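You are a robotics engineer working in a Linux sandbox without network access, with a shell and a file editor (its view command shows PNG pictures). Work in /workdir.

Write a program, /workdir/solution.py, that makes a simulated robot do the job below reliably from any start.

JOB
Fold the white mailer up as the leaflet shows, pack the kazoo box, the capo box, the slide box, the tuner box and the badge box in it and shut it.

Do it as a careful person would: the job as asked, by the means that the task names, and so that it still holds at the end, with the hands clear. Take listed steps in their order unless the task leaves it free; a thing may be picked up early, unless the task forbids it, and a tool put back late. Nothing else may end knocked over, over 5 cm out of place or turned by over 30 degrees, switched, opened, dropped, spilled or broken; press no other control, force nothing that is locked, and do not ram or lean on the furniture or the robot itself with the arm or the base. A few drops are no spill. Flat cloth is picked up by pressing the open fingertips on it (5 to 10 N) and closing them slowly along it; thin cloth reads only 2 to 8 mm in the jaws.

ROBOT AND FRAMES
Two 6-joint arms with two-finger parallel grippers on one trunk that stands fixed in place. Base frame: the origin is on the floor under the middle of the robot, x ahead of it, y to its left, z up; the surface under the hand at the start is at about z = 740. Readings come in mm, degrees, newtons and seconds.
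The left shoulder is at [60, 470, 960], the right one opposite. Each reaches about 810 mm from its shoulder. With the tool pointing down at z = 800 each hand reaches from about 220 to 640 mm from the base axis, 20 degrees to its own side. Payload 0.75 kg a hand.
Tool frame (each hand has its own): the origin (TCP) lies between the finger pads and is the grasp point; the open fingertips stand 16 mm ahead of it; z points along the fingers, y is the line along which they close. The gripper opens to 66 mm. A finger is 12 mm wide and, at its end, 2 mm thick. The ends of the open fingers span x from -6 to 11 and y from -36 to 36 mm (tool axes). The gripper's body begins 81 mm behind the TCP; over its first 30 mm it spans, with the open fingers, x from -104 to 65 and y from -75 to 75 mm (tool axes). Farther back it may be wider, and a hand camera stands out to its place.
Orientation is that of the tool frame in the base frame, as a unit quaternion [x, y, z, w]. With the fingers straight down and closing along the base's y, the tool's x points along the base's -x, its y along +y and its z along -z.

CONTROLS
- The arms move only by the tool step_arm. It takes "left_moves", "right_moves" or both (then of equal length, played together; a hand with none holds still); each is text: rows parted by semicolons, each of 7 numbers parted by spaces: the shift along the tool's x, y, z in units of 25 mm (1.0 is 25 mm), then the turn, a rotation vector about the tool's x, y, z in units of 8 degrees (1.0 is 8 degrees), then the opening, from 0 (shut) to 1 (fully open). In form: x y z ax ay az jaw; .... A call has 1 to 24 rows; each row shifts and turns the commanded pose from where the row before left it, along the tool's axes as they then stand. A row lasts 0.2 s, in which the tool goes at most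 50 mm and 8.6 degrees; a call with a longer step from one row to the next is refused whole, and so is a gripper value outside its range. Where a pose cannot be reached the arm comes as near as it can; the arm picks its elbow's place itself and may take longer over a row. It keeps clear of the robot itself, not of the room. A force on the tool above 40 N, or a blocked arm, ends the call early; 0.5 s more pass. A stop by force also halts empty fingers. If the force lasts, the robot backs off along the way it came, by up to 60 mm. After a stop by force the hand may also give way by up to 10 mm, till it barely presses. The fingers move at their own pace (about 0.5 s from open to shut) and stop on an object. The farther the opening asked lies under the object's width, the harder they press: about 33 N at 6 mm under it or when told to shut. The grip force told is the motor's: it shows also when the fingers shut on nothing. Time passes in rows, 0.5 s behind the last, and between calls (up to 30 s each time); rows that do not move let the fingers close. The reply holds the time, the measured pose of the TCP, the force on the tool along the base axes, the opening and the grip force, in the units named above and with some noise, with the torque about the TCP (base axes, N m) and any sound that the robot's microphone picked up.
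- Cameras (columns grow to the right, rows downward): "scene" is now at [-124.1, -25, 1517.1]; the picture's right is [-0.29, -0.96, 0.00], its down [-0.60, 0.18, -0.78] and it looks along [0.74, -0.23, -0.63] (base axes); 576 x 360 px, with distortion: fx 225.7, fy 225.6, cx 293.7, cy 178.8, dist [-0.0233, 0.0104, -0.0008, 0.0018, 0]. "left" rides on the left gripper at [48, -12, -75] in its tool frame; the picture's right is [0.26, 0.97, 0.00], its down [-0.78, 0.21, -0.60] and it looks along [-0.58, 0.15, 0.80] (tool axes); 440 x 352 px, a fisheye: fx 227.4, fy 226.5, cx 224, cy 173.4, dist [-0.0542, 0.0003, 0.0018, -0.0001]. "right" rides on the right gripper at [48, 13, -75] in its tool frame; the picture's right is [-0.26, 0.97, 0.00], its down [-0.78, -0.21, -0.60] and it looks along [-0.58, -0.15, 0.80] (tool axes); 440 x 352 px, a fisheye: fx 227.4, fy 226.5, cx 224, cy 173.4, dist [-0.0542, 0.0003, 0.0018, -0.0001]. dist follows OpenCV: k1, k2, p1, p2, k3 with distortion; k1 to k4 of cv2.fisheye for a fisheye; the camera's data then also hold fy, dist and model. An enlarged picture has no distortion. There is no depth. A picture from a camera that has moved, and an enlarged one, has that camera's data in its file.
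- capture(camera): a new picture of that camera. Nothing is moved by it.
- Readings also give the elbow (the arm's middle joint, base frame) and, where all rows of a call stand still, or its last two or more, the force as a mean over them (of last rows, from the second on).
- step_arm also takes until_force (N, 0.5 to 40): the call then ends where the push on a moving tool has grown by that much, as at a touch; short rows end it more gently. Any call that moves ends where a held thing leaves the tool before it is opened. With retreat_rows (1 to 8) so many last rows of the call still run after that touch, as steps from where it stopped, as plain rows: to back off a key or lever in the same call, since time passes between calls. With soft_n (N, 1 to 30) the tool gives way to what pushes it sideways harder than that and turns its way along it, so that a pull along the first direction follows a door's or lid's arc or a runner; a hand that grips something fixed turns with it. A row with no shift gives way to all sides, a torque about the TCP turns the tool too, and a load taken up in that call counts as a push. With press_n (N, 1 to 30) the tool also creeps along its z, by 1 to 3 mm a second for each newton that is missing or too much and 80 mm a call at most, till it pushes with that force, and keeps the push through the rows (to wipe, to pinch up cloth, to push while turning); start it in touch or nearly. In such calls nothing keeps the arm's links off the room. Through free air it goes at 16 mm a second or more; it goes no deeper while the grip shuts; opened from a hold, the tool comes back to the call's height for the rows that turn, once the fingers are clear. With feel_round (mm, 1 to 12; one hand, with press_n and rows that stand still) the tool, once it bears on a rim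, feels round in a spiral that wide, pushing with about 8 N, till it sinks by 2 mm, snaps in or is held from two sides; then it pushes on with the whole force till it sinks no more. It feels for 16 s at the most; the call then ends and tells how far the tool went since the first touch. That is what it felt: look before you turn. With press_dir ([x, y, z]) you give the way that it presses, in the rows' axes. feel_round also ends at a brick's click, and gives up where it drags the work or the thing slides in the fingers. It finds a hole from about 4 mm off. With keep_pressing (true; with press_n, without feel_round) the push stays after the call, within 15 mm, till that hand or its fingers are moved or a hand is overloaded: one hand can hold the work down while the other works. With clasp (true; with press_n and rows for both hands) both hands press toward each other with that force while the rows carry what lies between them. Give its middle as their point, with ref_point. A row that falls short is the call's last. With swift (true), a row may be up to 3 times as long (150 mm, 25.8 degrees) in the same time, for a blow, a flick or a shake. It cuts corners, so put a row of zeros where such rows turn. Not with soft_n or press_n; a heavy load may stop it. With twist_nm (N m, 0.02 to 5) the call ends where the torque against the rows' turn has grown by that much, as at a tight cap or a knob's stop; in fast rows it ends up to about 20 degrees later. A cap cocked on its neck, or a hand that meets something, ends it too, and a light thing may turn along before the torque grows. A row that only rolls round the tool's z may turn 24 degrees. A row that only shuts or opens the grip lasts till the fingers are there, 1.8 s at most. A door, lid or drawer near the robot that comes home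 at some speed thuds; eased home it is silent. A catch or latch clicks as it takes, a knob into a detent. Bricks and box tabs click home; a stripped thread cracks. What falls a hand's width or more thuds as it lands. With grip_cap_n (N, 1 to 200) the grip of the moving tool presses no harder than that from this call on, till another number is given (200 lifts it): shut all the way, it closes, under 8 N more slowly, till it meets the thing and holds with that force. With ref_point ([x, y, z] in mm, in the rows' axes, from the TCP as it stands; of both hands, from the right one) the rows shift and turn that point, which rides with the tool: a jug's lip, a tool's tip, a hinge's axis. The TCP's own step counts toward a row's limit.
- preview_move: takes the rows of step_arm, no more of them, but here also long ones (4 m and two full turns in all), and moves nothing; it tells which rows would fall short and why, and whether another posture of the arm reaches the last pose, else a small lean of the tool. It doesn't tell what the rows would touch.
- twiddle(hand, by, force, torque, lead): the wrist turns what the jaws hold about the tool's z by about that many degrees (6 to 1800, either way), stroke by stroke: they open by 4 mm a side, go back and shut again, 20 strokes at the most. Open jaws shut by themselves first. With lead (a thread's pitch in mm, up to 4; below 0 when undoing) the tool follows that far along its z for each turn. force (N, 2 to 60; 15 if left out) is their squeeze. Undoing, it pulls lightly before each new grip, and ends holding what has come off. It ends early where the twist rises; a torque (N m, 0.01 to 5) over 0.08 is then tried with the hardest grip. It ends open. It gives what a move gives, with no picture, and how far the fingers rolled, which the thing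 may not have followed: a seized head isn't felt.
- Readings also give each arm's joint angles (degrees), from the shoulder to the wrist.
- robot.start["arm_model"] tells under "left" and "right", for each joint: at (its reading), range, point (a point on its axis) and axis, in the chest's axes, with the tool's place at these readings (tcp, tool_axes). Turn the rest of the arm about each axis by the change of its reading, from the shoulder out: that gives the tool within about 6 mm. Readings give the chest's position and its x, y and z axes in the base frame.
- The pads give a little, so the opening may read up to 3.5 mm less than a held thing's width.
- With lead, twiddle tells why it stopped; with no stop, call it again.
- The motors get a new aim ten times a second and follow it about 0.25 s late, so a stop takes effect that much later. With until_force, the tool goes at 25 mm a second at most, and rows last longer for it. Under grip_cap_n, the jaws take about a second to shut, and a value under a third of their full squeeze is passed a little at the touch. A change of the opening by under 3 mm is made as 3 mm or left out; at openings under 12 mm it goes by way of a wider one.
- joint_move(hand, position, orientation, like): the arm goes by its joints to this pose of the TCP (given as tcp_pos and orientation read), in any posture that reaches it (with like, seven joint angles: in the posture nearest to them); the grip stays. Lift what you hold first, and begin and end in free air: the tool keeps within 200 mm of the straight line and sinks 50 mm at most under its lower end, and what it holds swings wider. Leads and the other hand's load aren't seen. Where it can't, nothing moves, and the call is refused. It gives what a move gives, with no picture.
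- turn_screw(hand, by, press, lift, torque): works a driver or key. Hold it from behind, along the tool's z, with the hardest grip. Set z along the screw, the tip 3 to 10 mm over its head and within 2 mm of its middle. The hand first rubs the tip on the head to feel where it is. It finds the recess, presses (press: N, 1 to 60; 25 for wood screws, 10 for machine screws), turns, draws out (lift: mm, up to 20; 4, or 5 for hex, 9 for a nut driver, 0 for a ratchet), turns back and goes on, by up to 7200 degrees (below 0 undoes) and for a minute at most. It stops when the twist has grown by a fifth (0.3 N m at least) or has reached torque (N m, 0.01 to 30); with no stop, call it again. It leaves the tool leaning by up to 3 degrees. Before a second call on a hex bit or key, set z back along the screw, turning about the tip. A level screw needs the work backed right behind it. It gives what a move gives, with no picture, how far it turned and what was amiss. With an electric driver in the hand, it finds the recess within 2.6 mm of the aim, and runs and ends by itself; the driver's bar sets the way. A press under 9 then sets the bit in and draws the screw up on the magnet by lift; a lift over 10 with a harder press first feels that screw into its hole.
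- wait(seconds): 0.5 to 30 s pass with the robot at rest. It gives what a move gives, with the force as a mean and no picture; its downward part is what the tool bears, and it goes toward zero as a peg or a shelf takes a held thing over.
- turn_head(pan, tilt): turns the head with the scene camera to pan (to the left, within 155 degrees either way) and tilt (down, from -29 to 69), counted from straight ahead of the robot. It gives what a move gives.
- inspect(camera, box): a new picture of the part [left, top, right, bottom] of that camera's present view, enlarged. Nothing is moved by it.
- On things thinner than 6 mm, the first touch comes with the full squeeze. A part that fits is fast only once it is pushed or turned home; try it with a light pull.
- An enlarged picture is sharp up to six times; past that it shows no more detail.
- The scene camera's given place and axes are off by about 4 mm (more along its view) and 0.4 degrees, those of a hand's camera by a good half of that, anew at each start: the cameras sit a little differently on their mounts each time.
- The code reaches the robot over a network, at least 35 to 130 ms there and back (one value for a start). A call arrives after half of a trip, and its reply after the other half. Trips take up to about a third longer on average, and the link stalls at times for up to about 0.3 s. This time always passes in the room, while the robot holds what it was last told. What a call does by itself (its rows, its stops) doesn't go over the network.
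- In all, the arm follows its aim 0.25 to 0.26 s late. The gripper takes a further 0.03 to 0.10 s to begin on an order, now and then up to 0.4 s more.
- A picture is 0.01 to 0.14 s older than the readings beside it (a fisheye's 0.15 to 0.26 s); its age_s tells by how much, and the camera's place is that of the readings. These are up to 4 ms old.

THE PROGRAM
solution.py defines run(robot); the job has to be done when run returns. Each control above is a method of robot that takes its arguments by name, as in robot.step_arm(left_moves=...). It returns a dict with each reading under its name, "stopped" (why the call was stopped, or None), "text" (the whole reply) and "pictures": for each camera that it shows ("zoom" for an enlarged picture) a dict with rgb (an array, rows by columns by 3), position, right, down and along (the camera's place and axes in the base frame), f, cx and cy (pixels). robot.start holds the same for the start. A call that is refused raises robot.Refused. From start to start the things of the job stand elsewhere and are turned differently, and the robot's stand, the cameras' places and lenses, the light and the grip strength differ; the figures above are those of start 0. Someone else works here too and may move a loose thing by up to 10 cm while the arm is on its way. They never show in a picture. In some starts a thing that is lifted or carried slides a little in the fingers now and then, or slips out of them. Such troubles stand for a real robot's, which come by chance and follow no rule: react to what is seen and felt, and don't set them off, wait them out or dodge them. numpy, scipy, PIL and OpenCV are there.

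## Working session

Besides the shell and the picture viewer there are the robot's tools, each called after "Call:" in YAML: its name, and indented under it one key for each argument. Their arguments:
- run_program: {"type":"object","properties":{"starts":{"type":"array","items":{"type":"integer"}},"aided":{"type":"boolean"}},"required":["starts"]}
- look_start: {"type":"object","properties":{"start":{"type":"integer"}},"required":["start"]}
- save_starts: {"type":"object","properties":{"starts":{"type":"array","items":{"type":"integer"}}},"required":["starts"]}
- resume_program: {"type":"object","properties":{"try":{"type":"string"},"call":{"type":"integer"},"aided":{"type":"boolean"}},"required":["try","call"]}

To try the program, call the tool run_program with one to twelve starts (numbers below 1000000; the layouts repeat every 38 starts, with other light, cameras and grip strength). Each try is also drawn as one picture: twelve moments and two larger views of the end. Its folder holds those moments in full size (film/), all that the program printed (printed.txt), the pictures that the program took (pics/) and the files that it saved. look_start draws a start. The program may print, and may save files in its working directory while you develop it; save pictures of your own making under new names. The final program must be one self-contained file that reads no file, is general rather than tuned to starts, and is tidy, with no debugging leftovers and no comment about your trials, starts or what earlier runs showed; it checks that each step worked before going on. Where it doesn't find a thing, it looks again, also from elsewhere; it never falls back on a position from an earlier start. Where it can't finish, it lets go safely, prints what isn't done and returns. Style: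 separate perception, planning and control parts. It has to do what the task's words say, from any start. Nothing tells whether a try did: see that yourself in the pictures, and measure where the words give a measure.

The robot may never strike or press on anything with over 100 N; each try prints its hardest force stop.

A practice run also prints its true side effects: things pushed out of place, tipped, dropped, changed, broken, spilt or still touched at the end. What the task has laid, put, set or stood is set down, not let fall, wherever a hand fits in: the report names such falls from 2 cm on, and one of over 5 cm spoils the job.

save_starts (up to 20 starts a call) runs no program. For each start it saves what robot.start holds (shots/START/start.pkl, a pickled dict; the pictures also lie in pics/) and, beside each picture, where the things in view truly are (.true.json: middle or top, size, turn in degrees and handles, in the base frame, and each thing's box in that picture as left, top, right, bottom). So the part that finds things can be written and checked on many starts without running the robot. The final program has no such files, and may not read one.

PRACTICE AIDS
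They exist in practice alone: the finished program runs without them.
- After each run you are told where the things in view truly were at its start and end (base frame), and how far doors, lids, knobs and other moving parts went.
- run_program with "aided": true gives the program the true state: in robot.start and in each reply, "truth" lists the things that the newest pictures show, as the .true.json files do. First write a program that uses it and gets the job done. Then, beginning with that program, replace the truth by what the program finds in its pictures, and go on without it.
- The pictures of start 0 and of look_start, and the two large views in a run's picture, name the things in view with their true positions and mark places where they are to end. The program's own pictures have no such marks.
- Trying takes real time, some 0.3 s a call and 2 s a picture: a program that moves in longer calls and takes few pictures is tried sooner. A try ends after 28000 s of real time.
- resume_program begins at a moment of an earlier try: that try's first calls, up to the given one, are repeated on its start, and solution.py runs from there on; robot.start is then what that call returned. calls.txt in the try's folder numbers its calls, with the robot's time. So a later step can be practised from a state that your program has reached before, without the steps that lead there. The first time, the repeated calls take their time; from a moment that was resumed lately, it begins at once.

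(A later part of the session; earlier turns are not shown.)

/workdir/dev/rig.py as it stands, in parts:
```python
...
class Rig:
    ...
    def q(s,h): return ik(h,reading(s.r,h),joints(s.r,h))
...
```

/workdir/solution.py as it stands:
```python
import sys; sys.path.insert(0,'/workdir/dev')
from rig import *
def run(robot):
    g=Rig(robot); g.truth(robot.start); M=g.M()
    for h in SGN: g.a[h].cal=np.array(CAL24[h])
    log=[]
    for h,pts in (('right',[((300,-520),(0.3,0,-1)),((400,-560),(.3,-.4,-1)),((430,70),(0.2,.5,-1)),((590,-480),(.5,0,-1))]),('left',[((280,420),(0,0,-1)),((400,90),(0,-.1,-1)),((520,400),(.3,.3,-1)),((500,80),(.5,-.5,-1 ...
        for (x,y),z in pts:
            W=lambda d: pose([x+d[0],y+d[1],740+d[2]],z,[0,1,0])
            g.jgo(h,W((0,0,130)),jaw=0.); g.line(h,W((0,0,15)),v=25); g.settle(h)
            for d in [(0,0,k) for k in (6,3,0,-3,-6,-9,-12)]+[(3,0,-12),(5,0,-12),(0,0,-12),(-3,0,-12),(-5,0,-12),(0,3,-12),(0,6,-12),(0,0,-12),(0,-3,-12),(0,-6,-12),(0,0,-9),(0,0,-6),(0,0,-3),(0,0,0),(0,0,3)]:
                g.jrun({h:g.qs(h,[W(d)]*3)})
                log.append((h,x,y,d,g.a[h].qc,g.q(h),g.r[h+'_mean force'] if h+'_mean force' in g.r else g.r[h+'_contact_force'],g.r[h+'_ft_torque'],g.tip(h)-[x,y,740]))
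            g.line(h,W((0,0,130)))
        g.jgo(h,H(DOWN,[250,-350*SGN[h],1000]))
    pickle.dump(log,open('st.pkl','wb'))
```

View /workdir/view/a.png

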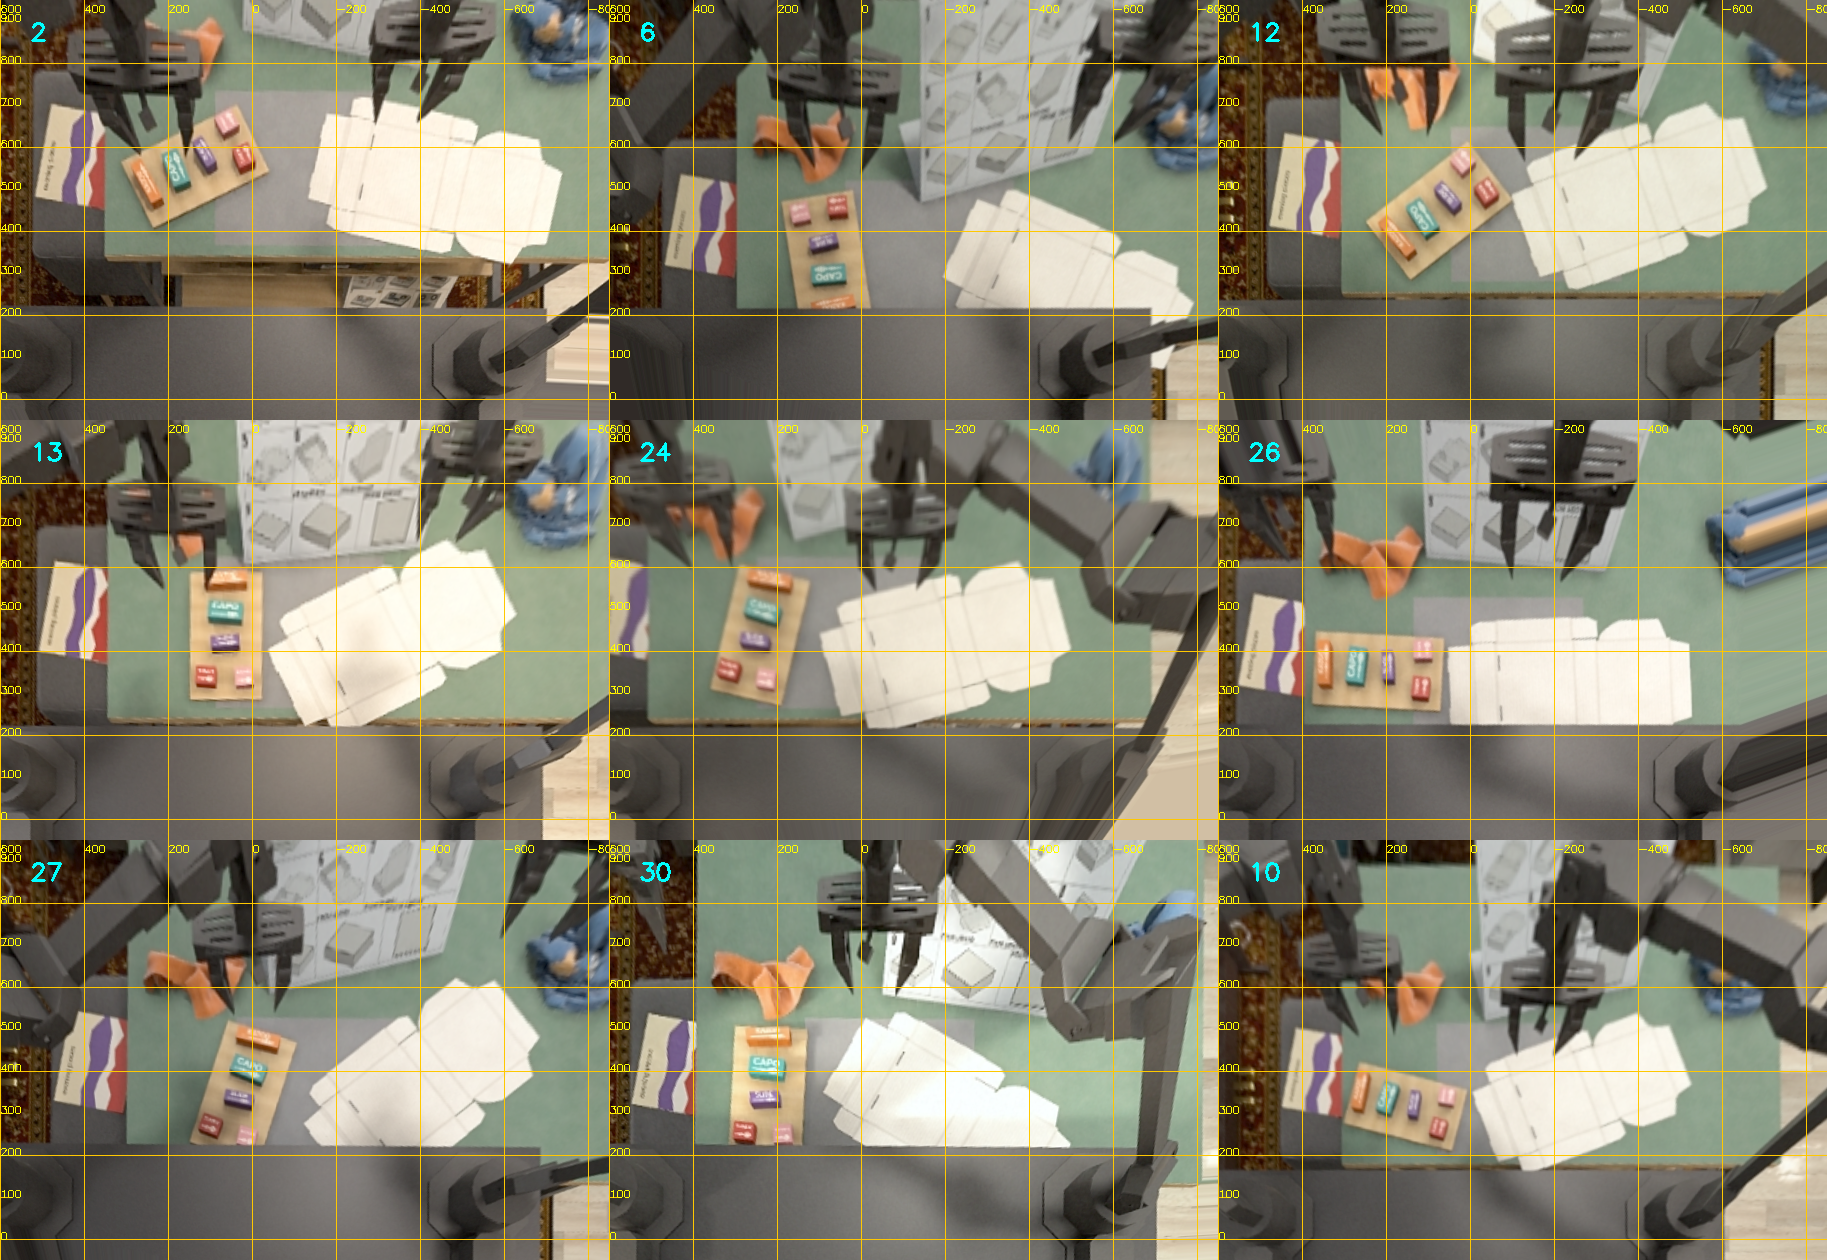

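```bash
cd /workdir; sed -i 's/((300,-520),(0.3,0,-1)),((400,-560),(.3,-.4,-1)),((430,70),(0.2,.5,-1))/((300,-500),(-0.2,0,-1)),((420,-560),(0,-.4,-1)),((430,110),(0.2,.5,-1))/; s/((280,420),(0,0,-1)),((400,90),(0,-.1,-1)),((520,400),(.3,.3,-1))/((300,420),(-.2,0,-1)),((400,100),(0,-.1,-1)),((520,400),(.2,.3,-1))/' solution.py
python3 - <<'E'
s=open('/workdir/dev/rig.py').read()
s=s.replace("                d=q-a.q\n","                assert abs(q[4])>10,('singular',h,q)\n                d=q-a.q\n")
open('/workdir/dev/rig.py','w').write(s)
E
python3 tools/dry.py 24
```

```text
Traceback (most recent call last):
  File "/workdir/tools/dry.py", line 33, in <module>
    with contextlib.redirect_stdout(buf): runpy.run_path('/workdir/solution.py')['run'](f)
                                          ~~~~~~~~~~~~~~~~~~~~~~~~~~~~~~~~~~~~~~~~~~~~~^^^
  File "/workdir/solution.py", line 12, in run
    g.jrun({h:g.qs(h,[W(d)]*3)})
    ~~~~~~^^^^^^^^^^^^^^^^^^^^^^
  File "/workdir/dev/rig.py", line 37, in jrun
    assert (q>LO+1).all() and (q<HI-2.5).all(),('limit',h,q)
           ^^^^^^^^^^^^^^^^^^^^^^^^^^^^^^^^^^^
AssertionError: ('limit', 'right', array([54.3, 68. , 40.7, 11.5, 42.4, 46. ]))
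```

Call:
run_program:
  starts: [24]
  aided: true

```text
start 24: the program crashed; ended at 17 s after 13 calls; force stops 4, the hardest at 54 N; side effects: none; picture: runs/014_start24/film.png
truly, at the start (base frame, mm): white mailer middle [394.0, -132.0, 741.0], turned -165.0 degrees; kazoo box middle [549.0, 202.0, 760.0], turned -100.0 degrees; white mailer inside top [395.0, -134.0, 743.0], turned -165.0 degrees; capo box middle [478.0, 219.0, 759.0], turned -107.0 degrees; slide box middle [407.0, 236.0, 761.0], turned -98.0 degrees; tuner box middle [342.0, 297.0, 760.0], turned -106.0 degrees; badge box middle [322.0, 211.0, 758.0], turned -99.0 degrees; white mailer front wall middle [364.0, -18.0, 741.0], turned to -0.0 degrees (shut 90.0, open 0.0); order board middle [434.0, 230.0, 744.0], turned -103.0 degrees; white mailer wall top middle [357.0, 11.0, 741.0], turned to -0.0 degrees (shut 90.0, open 0.0); white mailer inner wall middle [349.0, 39.0, 741.0], turned to -0.0 degrees (shut 90.0, open 0.0); white mailer right front ear middle [236.0, -52.0, 741.0], turned to -0.0 degrees (shut 90.0, open 0.0); white mailer right side middle [265.0, -166.0, 741.0], turned to 0.0 degrees (shut 90.0, open 0.0); white mailer left front ear middle [493.0, 15.0, 741.0], turned to -0.0 degrees (shut 90.0, open 0.0); white mailer left side middle [523.0, -99.0, 741.0], turned to 0.0 degrees (shut 90.0, open 0.0); white mailer back wall middle [424.0, -247.0, 741.0], turned to -0.0 degrees (shut 90.0, open 0.0)
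truly, at the end (base frame, mm): white mailer middle [394.0, -132.0, 741.0], turned -165.0 degrees; kazoo box middle [549.0, 202.0, 760.0], turned -100.0 degrees; white mailer inside top [395.0, -134.0, 743.0], turned -165.0 degrees; capo box middle [478.0, 219.0, 759.0], turned -107.0 degrees; slide box middle [407.0, 236.0, 761.0], turned -98.0 degrees; tuner box middle [342.0, 297.0, 760.0], turned -106.0 degrees; badge box middle [322.0, 211.0, 758.0], turned -99.0 degrees; white mailer right lid wing middle [335.0, -390.0, 741.0], turned to 0.0 degrees (shut 90.0, open 0.0); white mailer lid flap middle [480.0, -461.0, 741.0], turned to 0.0 degrees (shut 90.0, open 0.0); white mailer lid middle [453.0, -356.0, 741.0], turned to 0.0 degrees (shut 90.0, open 0.0); white mailer right back ear middle [295.0, -280.0, 741.0], turned to 0.0 degrees (shut 90.0, open 0.0); order board middle [434.0, 230.0, 744.0], turned -103.0 degrees; white mailer back wall middle [424.0, -247.0, 741.0], turned to -0.0 degrees (shut 90.0, open 0.0); white mailer left lid wing middle [572.0, -328.0, 741.0], turned to 0.0 degrees (shut 90.0, open 0.0); white mailer inner wall middle [349.0, 39.0, 741.0], turned to -0.0 degrees (shut 90.0, open 0.0); white mailer right side middle [265.0, -166.0, 741.0], turned to 0.0 degrees (shut 90.0, open 0.0)
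truly, parts that move: white mailer front wall turns from 90 (shut) to 0 (open) degrees: -0 at the start, -0 to -0 on the way, -0 at the end; white mailer wall top turns from 90 (shut) to 0 (open) degrees: -0 at the start, -0 to -0 on the way, -0 at the end; white mailer inner wall turns from 90 (shut) to 0 (open) degrees: -0 at the start, -0 to -0 on the way, -0 at the end; white mailer right front ear turns from 90 (shut) to 0 (open) degrees: -0 at the start, -0 to -0 on the way, -0 at the end; white mailer right side turns from 90 (shut) to 0 (open) degrees: 0 at the start, 0 to 0 on the way, 0 at the end; white mailer left front ear turns from 90 (shut) to 0 (open) degrees: -0 at the start, -0 to -0 on the way, -0 at the end; white mailer left side turns from 90 (shut) to 0 (open) degrees: 0 at the start, 0 to 0 on the way, 0 at the end; white mailer back wall turns from 90 (shut) to 0 (open) degrees: -0 at the start, -0 to -0 on the way, -0 at the end
STOP stopped in row 3 (right hand): the force on the tool passed its limit at 43 N (the readings are from
STOP stopped in row 3 (right hand): the force on the tool passed its limit at 54 N (the readings are from
STOP stopped in row 3 (right hand): the force on the tool passed its limit at 47 N (the readings are from
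STOP stopped in row 3 (right hand): the force on the tool passed its limit at 50 N (the readings are from
Traceback (most recent call last):
  File "solution.py", line 12, in run
    g.jrun({h:g.qs(h,[W(d)]*3)})
    ~~~~~~^^^^^^^^^^^^^^^^^^^^^^
  File "/workdir/dev/rig.py", line 61, in jrun
    if s.stops>3: raise RuntimeError
                  ^^^^^^^^^^^^^^^^^^
RuntimeError
```

```bash
cd /workdir; ls; ls dev tools runs view; cat dev/base.py
```

```text
dev
pics
runs
shots
solution.py
start0
tools
view
dev:
__pycache__
arm0.py
base.py
fit0.py
rig.py

runs:
003_start0
004_start0
005_start0
006_start0
007_start22
007_start24
008_start24
009_start24
010_start24
011_start24
012_start24
013_start24
014_start24

tools:
cal1.py
cal2.py
cal3.py
dry.py
geo.py
lib0.py
mont.py
rect.py
stiff.py
summ.py
top.py

view:
a.png
all0.png
all20.png
b.png
cal22.pkl
cal24.pkl
rect_raw.png
import numpy as np, cv2
from scipy.spatial.transform import Rotation as Rot

def rx(a):
    c,s=np.cos(np.radians(a)),np.sin(np.radians(a)); return np.array([[1,0,0],[0,c,-s],[0,s,c]])
def ry(a):
    c,s=np.cos(np.radians(a)),np.sin(np.radians(a)); return np.array([[c,0,s],[0,1,0],[-s,0,c]])
def rz(a):
    c,s=np.cos(np.radians(a)),np.sin(np.radians(a)); return np.array([[c,-s,0],[s,c,0],[0,0,1]])
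def rv(v): return Rot.from_rotvec(np.asarray(v,float),degrees=True).as_matrix()
def vr(R): return Rot.from_matrix(R).as_rotvec(degrees=True)
def H(R=None,p=(0,0,0)):
    T=np.eye(4); T[:3,3]=p
    if R is not None: T[:3,:3]=R
    return T
def inv(T): return H(T[:3,:3].T,-T[:3,:3].T@T[:3,3])
def tf(T,P): return np.asarray(P,float)@T[:3,:3].T+T[:3,3]
def unit(v): v=np.asarray(v,float); return v/np.linalg.norm(v)
def wrap(a): return (a+180)%360-180
DOWN=np.diag([-1.,1,-1])
SGN={'left':-1,'right':1}
LO=np.array([-175,-104,2,-175,-105,-175.]); HI=np.array([175,70,178,175,126,175.])
def shoulder(h): return np.array([60,-470.*SGN[h],960])
def links(h,q):
    s=SGN[h]; R1=rz(s*q[0]); R2=R1@ry(q[1]); e=shoulder(h)+R2@[60,0,300]
    R3=R2@ry(q[2]); w=e+R3@[0,0,300]; R4=R3@rz(s*q[3]); R5=R4@ry(q[4]); R6=R5@rz(s*q[5])
    return e,w,(R1,R2,R3,R4,R5,R6)
def fk(h,q):
    e,w,R=links(h,q); return H(R[5],w+R[5]@[0,0,200])
def jac(h,q):
    e,w,R=links(h,q); s=SGN[h]; p=w+R[5]@[0,0,200]
    ax=np.array([[0,0,s],R[0][:,1],R[0][:,1],s*R[2][:,2],R[3][:,1],s*R[5][:,2]])
    pt=np.array([shoulder(h),shoulder(h),e,w,w,w])
    return np.vstack([np.cross(ax,p-pt).T,ax.T])
def ik(h,T,like=None,flip=None):
    s=SGN[h]; w=T[:3,3]-T[:3,2]*200-shoulder(h); L=np.hypot(60,300); d=np.linalg.norm(w)
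    c=(d*d-L*L-9e4)/(600*L)
    if abs(c)>1: return None
    b=np.arccos(c); a=np.arctan2(np.hypot(w[0],w[1]),w[2])-np.arctan2(300*np.sin(b),L+300*c); k=np.degrees(np.arctan2(60,300))
    q1=np.degrees(np.arctan2(w[1],w[0])); q2=np.degrees(a)-k; q3=np.degrees(b)+k
    M=(rz(q1)@ry(q2+q3)).T@T[:3,:3]
    q5=np.degrees(np.arccos(np.clip(M[2,2],-1,1))); q4=np.degrees(np.arctan2(M[1,2],M[0,2])); q6=np.degrees(np.arctan2(M[2,1],-M[2,0]))
    A=np.array([s*q1,q2,q3,s*q4,q5,s*q6]); B=np.array([s*q1,q2,q3,wrap(s*q4+180),-q5,wrap(s*q6+180)])
    if like is None: return B if flip else A
    for X in (A,B): X[[3,5]]=like[[3,5]]+wrap(X[[3,5]]-like[[3,5]])
    return A if np.abs(A-like).sum()<=np.abs(B-like).sum() else B
def joints(r,h): return np.delete(np.array(r[h+'_joint angles'],float),2)
def reading(r,h): return H(Rot.from_quat(r[h+'_orientation']).as_matrix(),r[h+'_tcp_pos'])

def cam_pose(p):
    U,_,V=np.linalg.svd(np.array([p['right'],p['down'],p['along']]).T); return H(U@V,p['position'])
def lens(p,X):
    x,y,z=X[...,0],X[...,1],X[...,2]; m=p.get('model')
    if m=='fisheye':
        r=np.hypot(x,y)+1e-9; t=np.arctan2(r,z); k=p['dist']; t2=t*t
        s=t*(1+t2*(k[0]+t2*(k[1]+t2*(k[2]+t2*k[3]))))/r; a,b=x*s,y*s
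    else:
        z=np.maximum(z,1e-3); a,b=x/z,y/z
        if m=='radial':
            k=p['dist']; r2=a*a+b*b; s=1+r2*(k[0]+r2*(k[1]+r2*k[4]))
            a,b=a*s+2*k[2]*a*b+k[3]*(r2+2*a*a),b*s+k[2]*(r2+2*b*b)+2*k[3]*a*b
    return np.stack([p['f']*a+p['cx'],p.get('fy',p['f'])*b+p['cy']],-1)
def project(p,P,T=None): return lens(p,tf(inv(cam_pose(p) if T is None else T),P))
def sample(im,uv):
    sh=uv.shape[:-1]; u=uv.reshape(-1,2).astype('f4'); n=len(u); pad=-n%1000
    u=np.vstack([u,np.zeros((pad,2),'f4')]).reshape(-1,1000,2)
    o=cv2.remap(im,u,None,cv2.INTER_LINEAR,borderMode=cv2.BORDER_REPLICATE)
    return o.reshape((-1,)+im.shape[2:])[:n].reshape(sh+im.shape[2:])
def lerp(A,B,t): return H(A[:3,:3]@rv(vr(A[:3,:3].T@B[:3,:3])*t),A[:3,3]+(B[:3,3]-A[:3,3])*t)
HALF=[(0,-202.5),(40.3,-202.5),(43,-205.5),(73.3,-205.5),(76.2,-202.5),(99.7,-202.5),(102.8,-146),(107,-146),(109.7,-147.8),(146.5,-147.8),(156.8,-128),(156.8,-88.7),(158.8,-88.7),(158.8,88.7),(156.8,88.7),(156.8,128),(146.5,147.8),(109.7,147.8),(106,145.5),(102.5,145.5),(102.5,151.5),(110,153.5),(118,159),(128,169),(138,184),(146,201),(146,294.5),(102.5,312),(102.5,318.5),(96.3,319.5),(85,363.5),(0,363.5)]
OUT=np.array(HALF+[(-x,y) for x,y in HALF[-2:0:-1]],float)
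```

```bash
cd /workdir; cat dev/rig.py; cat dev/fit0.py; cat tools/dry.py; cat solution.py
```

```text
from base import *
import pickle,os
np.set_printoptions(suppress=True,linewidth=200,precision=1)
TIP=np.array([2.5,0,16.])
BODY=np.array([[x,y,z] for x in(-19,21) for y in(-75,75) for z in(-72,-97)]+[[-104,y,z] for y in(-22,22) for z in(-95,-118)]+[[65,y,z] for y in(-22,22) for z in(-72,-88)]+[[x,y,z] for x in(-35,35) for y in(-35,35) for z in(-130,-200)],float)
def FT(side,jaw=1.): return np.array([2.5,side*(33*jaw+.5),16.])
sd=lambda a:np.sin(np.radians(a)); cd=lambda a:np.cos(np.radians(a))
class Arm:
    def __init__(s,h,r):
        s.h=h; s.cal=np.zeros(12); s.jaw=1.; s.qc=ik(h,reading(r,h),joints(r,h)); s.q=s.qc.copy()
        s.up=np.array([-.2,.12,0,-.2,-.45,-.3]); s.dn=np.array([.1,1.85,.92,.3,.2,.25]); s.dir=np.zeros(6)
    def true(s,q): return H(None,s.cal[6:9])@fk(s.h,q+s.cal[:6])@H(None,s.cal[9:12])
    def solve(s,T,like=None,flip=None):
        q=ik(s.h,H(None,-s.cal[6:9])@T@H(None,-s.cal[9:12]),None if like is None else like+s.cal[:6],flip)
        return None if q is None else q-s.cal[:6]
def pose(p,z,y,off=TIP):
    z=unit(z); y=np.asarray(y,float); y=unit(y-z*(y@z)); R=np.array([np.cross(y,z),y,z]).T
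    return H(R,np.asarray(p,float)-R@off)
class Rig:
    def __init__(s,robot):
        s.robot=robot; s.r=robot.start; s.a={h:Arm(h,s.r) for h in SGN}; s.n=0
    def save(s,name,**k): pickle.dump((s.a,k,s.n),open(f'state_{name}.pkl','wb')); print('SAVED',name,'t',s.r['t'],'call',s.n)
    def load(s,f): s.a,k,s.n0=pickle.load(open(f,'rb')); s.n=s.n0; return k
    def call(s,name,**k):
        s.n+=1; r=getattr(s.robot,name)(**k)
        if 'left_tcp_pos' in r: s.r=r
        return r
    def q(s,h): return ik(h,reading(s.r,h),joints(s.r,h))
    def now(s,h): return s.a[h].true(s.q(h))
    def goal(s,h): return s.a[h].true(s.a[h].q)
    def jrun(s,Q,jaws=None,comp=True,**k):
        """Q: hand -> list of wanted joint readings"""
        rows={}; n=max(len(v) for v in Q.values()); C={}
        for h,L in Q.items():
            a=s.a[h]; L=list(L)+[L[-1]]*(n-len(L)); C[h]=[]
            for i,q in enumerate(L):
                assert (q>LO+1).all() and (q<HI-2.5).all(),('limit',h,q)
                assert tf(a.true(q),BODY)[:,2].min()>744,('table',h,tf(a.true(q),BODY)[:,2].min())
                assert abs(q[4])>10,('singular',h,q)
                d=q-a.q
                if comp: a.dir=np.clip(a.dir+d/.12,-1,1)
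                a.q=q; C[h].append(q-(a.up+a.dn)/2+a.dir*(a.dn-a.up)/2)
        J={h:(list(jaws[h])+[jaws[h][-1]]*n if jaws and h in jaws else [s.a[h].jaw]*n) for h in Q}
        R={h:[] for h in Q}
        for i in range(n):
            m=1
            for h in Q:
                D=inv(fk(h,s.a[h].qc))@fk(h,C[h][i]); m=max(m,int(max(np.linalg.norm(D[:3,3])/47,np.linalg.norm(vr(D[:3,:3]))/8.2))+1)
            for h in Q:
                a=s.a[h]; q0=a.qc
                for j in range(m):
                    q=q0+(C[h][i]-q0)*(j+1)/m; D=inv(fk(h,a.qc))@fk(h,q); a.qc=q; a.jaw=J[h][i]
                    R[h].append(' '.join('%.5f'%v for v in [*D[:3,3]/25,*vr(D[:3,:3])/8,a.jaw]))
        N=len(next(iter(R.values())))
        for i in range(0,N,24):
            r=s.call('step_arm',**{h+'_moves':';'.join(R[h][i:i+24]) for h in Q},**k)
            if r['stopped']:
                print('STOP',r['stopped'][:100])
                for h in Q: s.a[h].qc=s.q(h); s.a[h].q=s.q(h); s.a[h].dir*=0
                s.stops=getattr(s,'stops',0)+1
                if s.stops>3: raise RuntimeError
                return r
            extra=[l for l in r['text'].split('\n') if 'sound' in l.lower() or 'click' in l.lower() or 'short' in l or 'heard' in l]
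            if extra: print('  >>',r['t'],extra)
        return r
    def qs(s,h,P):
        a=s.a[h]; q=a.q; Q=[]
        for T in P:
            q=a.solve(T,q); assert q is not None,('reach',h,T[:3,3]); Q.append(q)
        return Q
    def seg(s,A,B,v,w=6):
        D=inv(A)@B; n=int(max(np.linalg.norm(D[:3,3])/v,np.linalg.norm(vr(D[:3,:3]))/w))+1
        return [lerp(A,B,(i+1)/n) for i in range(n)]
    def via(s,h,L,v=20,w=6):
        P=[]; A=s.goal(h)
        for B in L: P+=s.seg(A,B,v,w); A=B
        return P
    def line(s,h,*L,v=20,w=6,jaw=None,**k):
        return s.jrun({h:s.qs(h,s.via(h,L,v,w))},None if jaw is None else {h:[jaw]},**k)
    def jgo(s,h,T,flip=False,jaw=None):
        a=s.a[h]; q=a.solve(T,None,flip); assert q is not None,('reach',h,T[:3,3]); q0=a.q; n=int(np.abs(q-q0).max()/5)+1
        return s.jrun({h:[q0+(q-q0)*(i+1)/n for i in range(n)]},None if jaw is None else {h:[jaw]})
    def grip(s,h,jaw,n=3,**k): return s.jrun({h:[s.a[h].q]*n},{h:[jaw]},**k)
    def settle(s,h,n=2,tol=.7):
        a=s.a[h]
        for _ in range(n):
            e=a.q-s.q(h)
            if np.linalg.norm(tf(s.now(h),TIP)-tf(s.goal(h),TIP))<tol: break
            e=np.where(np.abs(e)>.04,e,0); want=a.q
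            for j in range(6):
                if e[j]>0 and a.dir[j]>.9: a.up[j]-=e[j]*.8
                if e[j]<0 and a.dir[j]<-.9: a.dn[j]-=e[j]*.8
            a.dir=np.where(e!=0,np.sign(e),a.dir)
            s.jrun({h:[want]})
    def tip(s,h,M=np.eye(4),off=TIP): return tf(inv(M)@s.now(h),off)
    def zoom(s,P,half=32):
        if not hasattr(s,'sc'): s.sc=s.call('capture',camera='scene')['pictures']['scene']
        uv=project(s.sc,P); u=int(np.clip(uv[0],half*1.6,575-half*1.6)); v=int(np.clip(uv[1],half,359-half))
        r=s.call('inspect',camera='scene',box=[int(u-half*1.6),int(v-half),int(u+half*1.6),int(v+half)])
        s.truth(r); return r['pictures']['zoom']
    def truth(s,r):
        if not hasattr(s,'T'): s.T={}
        s.fresh=[]
        for t in r.get('truth') or []: s.T[t['name']]=t; s.fresh.append(t['name'])
    def angles(s):
        m=s.T['white mailer']
        return ' '.join('%s=%.0f'%(''.join(w[0] for w in n.split()[2:]),s.T[n]['now']) for n in s.fresh if 'now' in s.T[n] and n.startswith('white') and abs(s.T[n]['now'])>.6)+' M=%s %s tilt %s'%(m['centre'],m['yaw'],m['tilt'])
    def M(s):
        m=s.T['white mailer']; return H(rz(m['yaw']),[*m['centre'][:2],740])
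CAL24={'right':[1.18,.32,-.07,-2.8,1.29,1.96,7.4,1.12,1.41,1.47,1.81,1.11],'left':[-.72,-.1,.21,1.85,1.23,-.49,.46,2.51,.73,-.31,-2.06,3.48]}
from base import *
def outline_pts(step=6):
    P=[];N=[]
    for a,b in zip(OUT,np.roll(OUT,-1,0)):
        L=np.linalg.norm(b-a)
        if L<14: continue
        t=(b-a)/L
        for s in np.arange(4,L-3.9,step): P.append(a+t*s); N.append([t[1],-t[0]])
    return np.c_[P,np.full(len(P),3.)],np.c_[N,np.zeros(len(N))]
OP,ON=outline_pts()
def fit_flat(p,T,M,ranges=(30,20,12,8,5,3,3,3),dbg=None):
    """T camera pose guess, M mailer pose; returns camera pose"""
    im=p['rgb'].astype('f4'); g=im.min(2); mx=im.max(2)
    white=np.percentile(g,97)
    P0=tf(M,OP); N=ON@M[:3,:3].T; Tn=np.cross(N,[0,0,1])
    for R in ranges:
        P=P0
        uv=project(p,P,T); ut=project(p,P+Tn,T)-uv; un=project(p,P+N,T)-uv
        n=np.c_[ut[:,1],-ut[:,0]]; n/=np.linalg.norm(n,axis=1)[:,None]; n*=np.sign((n*un).sum(1))[:,None]
        s=np.arange(-R-3,R+3.01,.5); S=uv[:,None]+n[:,None]*s[None,:,None]
        v=sample(g,S); vm=sample(mx,S)
        sc=(v[:,:-12]+v[:,2:-10]+v[:,4:-8]-v[:,8:-4]-v[:,10:-2]-v[:,12:])/3
        gr=v[:,5:-7]-v[:,7:-5]
        ok=(v[:,1:-11]>.6*white)&(vm[:,11:-1]>55)
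        score=np.where(ok,np.minimum(sc,2.5*gr),0)*(1-.3*np.abs(s[6:-6])/R)
        k=score.argmax(1); i=np.arange(len(k))
        hi=v[i,k+1]; lo=v[i,k+11]; d=s[k+6]+((np.clip((v[i[:,None],k[:,None]+np.arange(2,11)]-lo[:,None])/(hi-lo+1e-6)[:,None],0,1)).sum(1)-4.5)*.5
        Xc=tf(inv(T),P)
        good=(score[i,k]>40)&(uv[:,0]>4)&(uv[:,0]<im.shape[1]-5)&(uv[:,1]>4)&(uv[:,1]<im.shape[0]-5)&(Xc[:,2]>.55*np.linalg.norm(Xc,axis=1))
        if good.sum()<20: return None
        tgt=(uv+n*d[:,None])[good]; n=n[good]; Pg=P[good]
        for it in range(4):
            f=lambda x:((project(p,Pg,T@H(rv(x[3:6]),x[:3]))-tgt)*n).sum(1)+x[6]
            e=f(np.zeros(7)); J=np.stack([(f(x*.01)-e)/.01 for x in np.eye(7)],1)
            if it==0: b=0
            e=e+b
            w=1/(1+(e/(R*.15))**2)
            A=J.T@(J*w[:,None])+np.diag([.02,.02,.02,.05,.05,.05,1 if R<6 else 1e4])*(R/3)**2
            x=-np.linalg.solve(A,J.T@(e*w)); T=T@H(rv(x[3:6]),x[:3]); b+=x[6]
    cov=np.linalg.inv(A)*.3**2
    if dbg is not None:
        o=cv2.resize(p['rgb'][...,::-1],None,fx=2,fy=2,interpolation=cv2.INTER_CUBIC).copy()
        for q in project(p,Pg,T): cv2.circle(o,(int(q[0]*2+1),int(q[1]*2+1)),1,(0,0,255),-1)
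        dbg.append(o)
    return T,int((np.abs(e)<.7).sum()),int(good.sum()),float(np.median(np.abs(e))),b,np.sqrt(np.diag(cov)),(Pg,tgt,n,e)
"""kinematic dry run: python3 tools/dry.py START [state.pkl]"""
import sys,pickle,json,runpy,os,io,contextlib; sys.path.insert(0,'/workdir/dev')
from rig import *
import rig
class Fake:
    Refused=RuntimeError
    def __init__(s,st,state=None):
        s.start=pickle.load(open(f'/workdir/shots/{st}/start.pkl','rb')); T={}
        for c in ('scene','right','left'):
            for t in json.load(open(f'/workdir/shots/{st}/pics/000_{c}.true.json'))['things']: T[t['name']]=t
        s.start['truth']=list(T.values()); s.P={h:reading(s.start,h) for h in SGN}; s.q={h:joints(s.start,h) for h in SGN}; s.n=0; s.rows=0
        if state:
            a=pickle.load(open(state,'rb'))[0]
            for h in SGN: s.q[h]=a[h].qc; s.P[h]=fk(h,s.q[h])
            s.start=s.rep()
    def rep(s):
        r=dict(s.start); r['text']=''
        for h in SGN:
            s.q[h]=ik(h,s.P[h],s.q[h]); r[h+'_tcp_pos']=s.P[h][:3,3]; r[h+'_orientation']=Rot.from_matrix(s.P[h][:3,:3]).as_quat(); r[h+'_joint angles']=np.insert(s.q[h],2,0)
        r['pictures']=dict(s.start['pictures'],zoom=s.start['pictures']['scene']); return r
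    def step_arm(s,**k):
        s.n+=1
        for h in SGN:
            for row in (k.get(h+'_moves') or '').split(';'):
                if row: v=np.array(row.split(),float); s.P[h]=s.P[h]@H(rv(v[3:6]*8),v[:3]*25); s.q[h]=ik(h,s.P[h],s.q[h]); s.rows+=1
        return s.rep()
    def __getattr__(s,n): return lambda **k: s.rep()
f=Fake(sys.argv[1],sys.argv[2] if len(sys.argv)>2 else None)
src=open('/workdir/solution.py').read(); os.makedirs('/tmp/dry',exist_ok=True); os.chdir('/tmp/dry')
rig.Rig.settle=lambda *a,**k:None
buf=io.StringIO()
try:
    with contextlib.redirect_stdout(buf): runpy.run_path('/workdir/solution.py')['run'](f)
    print('dry ok',f.n,'calls',f.rows,'rows')
except BaseException:
    import traceback; print(buf.getvalue()[-400:]); print(''.join(traceback.format_exc().splitlines(True)[-12:]))
import sys; sys.path.insert(0,'/workdir/dev')
from rig import *
def run(robot):
    g=Rig(robot); g.truth(robot.start); M=g.M()
    for h in SGN: g.a[h].cal=np.array(CAL24[h])
    log=[]
    for h,pts in (('right',[((300,-500),(-0.2,0,-1)),((420,-560),(0,-.4,-1)),((430,110),(0.2,.5,-1)),((590,-480),(.5,0,-1))]),('left',[((300,420),(-.2,0,-1)),((400,100),(0,-.1,-1)),((520,400),(.2,.3,-1)),((500,80),(.5,-.5,-1))])):
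        for (x,y),z in pts:
            W=lambda d: pose([x+d[0],y+d[1],740+d[2]],z,[0,1,0])
            g.jgo(h,W((0,0,130)),jaw=0.); g.line(h,W((0,0,15)),v=25); g.settle(h)
            for d in [(0,0,k) for k in (6,3,0,-3,-6,-9,-12)]+[(3,0,-12),(5,0,-12),(0,0,-12),(-3,0,-12),(-5,0,-12),(0,3,-12),(0,6,-12),(0,0,-12),(0,-3,-12),(0,-6,-12),(0,0,-9),(0,0,-6),(0,0,-3),(0,0,0),(0,0,3)]:
                g.jrun({h:g.qs(h,[W(d)]*3)})
                log.append((h,x,y,d,g.a[h].qc,g.q(h),g.r[h+'_mean force'] if h+'_mean force' in g.r else g.r[h+'_contact_force'],g.r[h+'_ft_torque'],g.tip(h)-[x,y,740]))
            g.line(h,W((0,0,130)))
        g.jgo(h,H(DOWN,[250,-350*SGN[h],1000]))
    pickle.dump(log,open('st.pkl','wb'))
```

View /workdir/start0/pics/000_scene.png

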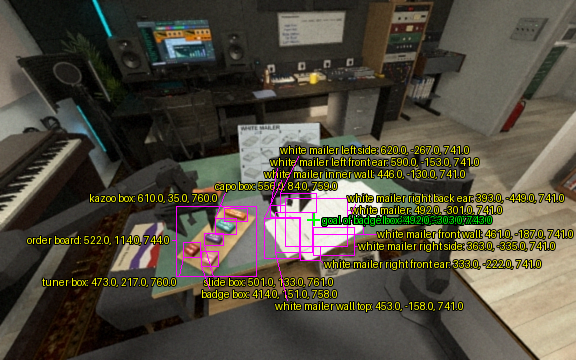

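```bash
cd /workdir; cat tools/summ.py; python3 tools/summ.py 2>&1 | head -60; ls runs/012_start24 runs/012_start24/film
```

```text
import json,pickle,numpy as np
for s in range(38):
    T={}
    for c in ['scene','right','left']:
        for t in json.load(open(f'shots/{s}/pics/000_{c}.true.json'))['things']: T[t['name']]=t
    d=pickle.load(open(f'shots/{s}/start.pkl','rb'))
    m=T['white mailer']
    b=T.get('order board',{})
    print(s,'mailer',m['centre'],m['yaw'],'board',b.get('centre'),b.get('yaw'), 'cam',d['pictures']['scene']['position'], [ (n,T[n]['centre'],T[n].get('size'),T[n].get('yaw')) for n in T if 'leaflet' in n], {tuple(T[n]['size']) for n in T if n.endswith(' box')}.__len__())
0 mailer [492.0, -301.0, 741.0] -165.0 board [522.0, 114.0, 744.0] -132.0 cam [-124.1  -25.  1517.1] [] 5
1 mailer [473.0, -246.0, 741.0] -178.0 board [417.0, 154.0, 744.0] -179.0 cam [-139.8  -15.1 1490.2] [] 5
2 mailer [529.0, -347.0, 741.0] 168.0 board [541.0, 135.0, 744.0] 26.0 cam [-131.9   -3.7 1497.7] [] 5
3 mailer [397.0, -288.0, 741.0] -170.0 board [411.0, 117.0, 744.0] 155.0 cam [-141.8   -4.8 1486.6] [] 5
4 mailer [469.0, -221.0, 741.0] -177.0 board [449.0, 163.0, 744.0] -139.0 cam [-129.7    5.8 1500.9] [] 5
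5 mailer [451.0, -189.0, 741.0] -174.0 board [479.0, 244.0, 744.0] -173.0 cam [-131.7   16.5 1500.2] [] 5
6 mailer [302.0, -416.0, 741.0] 156.0 board [333.0, 84.0, 744.0] 99.0 cam [-136.8  -25.4 1497. ] [('mailer leaflet', [619.0, -315.0, 873.0], [420.0, 193.0, 265.0], -74.0)] 5
7 mailer [377.0, -321.0, 741.0] 150.0 board [403.0, 70.0, 744.0] 98.0 cam [-148.   -24.2 1485.2] [] 5
8 mailer [407.0, -175.0, 741.0] 165.0 board [374.0, 275.0, 744.0] 102.0 cam [-136.8   24.3 1496.4] [] 5
9 mailer [436.0, -203.0, 741.0] 164.0 board [427.0, 174.0, 744.0] -13.0 cam [-136.   -17.  1494.8] [] 5
10 mailer [410.0, -231.0, 741.0] -160.0 board [391.0, 174.0, 744.0] -14.0 cam [-145.5   -5.4 1483.4] [] 5
11 mailer [455.0, -205.0, 741.0] 173.0 board [461.0, 156.0, 744.0] 77.0 cam [-130.2    6.3 1500.1] [] 5
12 mailer [437.0, -326.0, 741.0] -160.0 board [425.0, 67.0, 744.0] 38.0 cam [-139.1  -21.3 1492.7] [] 5
13 mailer [401.0, -261.0, 741.0] -154.0 board [431.0, 64.0, 744.0] -90.0 cam [-132.7   -6.6 1496.9] [] 5
14 mailer [384.0, -204.0, 741.0] 161.0 board [406.0, 180.0, 744.0] 86.0 cam [-1.3840e+02 -7.0000e-01  1.4899e+03] [] 5
15 mailer [386.0, -307.0, 741.0] 169.0 board [442.0, 108.0, 744.0] -84.0 cam [-152.4  -27.5 1482.8] [] 5
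16 mailer [435.0, -309.0, 741.0] 170.0 board None None cam [-128.4   12.6 1504. ] [] 5
17 mailer [433.0, -227.0, 741.0] 177.0 board [417.0, 169.0, 744.0] -164.0 cam [-143.9    9.7 1485.2] [] 5
18 mailer [484.0, -317.0, 741.0] -168.0 board [450.0, 55.0, 744.0] 96.0 cam [-144.2  -24.6 1488.7] [] 5
19 mailer [424.0, -354.0, 741.0] 161.0 board None None cam [-130.2  -23.2 1504.8] [] 5
20 mailer [409.0, -177.0, 741.0] -168.0 board [438.0, 224.0, 744.0] -92.0 cam [-127.6   18.3 1506.8] [] 5
21 mailer [374.0, -350.0, 741.0] 154.0 board [412.0, 84.0, 744.0] 6.0 cam [-130.   -11.1 1501.2] [('mailer leaflet', [670.0, -249.0, 873.0], [420.0, 193.0, 265.0], -88.0)] 5
22 mailer [406.0, -166.0, 741.0] 179.0 board [427.0, 235.0, 744.0] 23.0 cam [-137.5   17.5 1493.2] [] 5
23 mailer [380.0, -294.0, 741.0] -161.0 board [342.0, 141.0, 744.0] -1.0 cam [-132.7  -21.9 1500.6] [] 5
24 mailer [394.0, -132.0, 741.0] -165.0 board [434.0, 230.0, 744.0] -103.0 cam [-123.3   10.8 1512.3] [] 5
25 mailer [349.0, -208.0, 741.0] 169.0 board [397.0, 131.0, 744.0] -83.0 cam [-137.7  -33.7 1500. ] [] 5
26 mailer [312.0, -149.0, 741.0] -177.0 board [345.0, 222.0, 744.0] -3.0 cam [-152.2   19.3 1480.3] [] 5
27 mailer [320.0, -344.0, 741.0] -141.0 board [342.0, 22.0, 744.0] -107.0 cam [-134.9  -15.1 1495.7] [] 5
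28 mailer [433.0, -254.0, 741.0] -152.0 board [366.0, 186.0, 744.0] -165.0 cam [-126.3   -9.4 1506.5] [] 5
29 mailer [386.0, -308.0, 741.0] -175.0 board [464.0, 157.0, 744.0] -160.0 cam [-132.8   -7.6 1496.8] [] 5
30 mailer [336.0, -130.0, 741.0] 150.0 board [345.0, 224.0, 744.0] -92.0 cam [-146.8    3.3 1482.1] [] 5
31 mailer [405.0, -344.0, 741.0] 154.0 board [410.0, 68.0, 744.0] -177.0 cam [-124.5  -17.4 1512.2] [] 5
32 mailer [520.0, -248.0, 741.0] 175.0 board [532.0, 180.0, 744.0] -175.0 cam [-136.7  -22.3 1495.7] [] 5
33 mailer [460.0, -188.0, 741.0] 167.0 board [492.0, 260.0, 744.0] 90.0 cam [-129.8   -7.9 1500.9] [] 5
34 mailer [464.0, -205.0, 741.0] -161.0 board [553.0, 213.0, 744.0] -170.0 cam [-125.1    1.8 1507.8] [] 5
35 mailer [469.0, -269.0, 741.0] 173.0 board [441.0, 169.0, 744.0] -4.0 cam [-138.2   11.4 1491.1] [] 5
36 mailer [375.0, -339.0, 741.0] -179.0 board [383.0, 113.0, 744.0] -115.0 cam [-134.6   11.3 1495.2] [] 5
37 mailer [381.0, -214.0, 741.0] -171.0 board [415.0, 124.0, 744.0] 106.0 cam [-130.9  -25.2 1504.8] [] 5
runs/012_start24:
calls.txt
film
film.png
pics
printed.txt
solution.py

runs/012_start24/film:
00_0s.png
01_0s.png
02_6s.png
03_6s.png
04_10s.png
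05_10s.png
06_17s.png
07_17s.png
08_23s.png
09_23s.png
10_23s.png
11_23s.png
```

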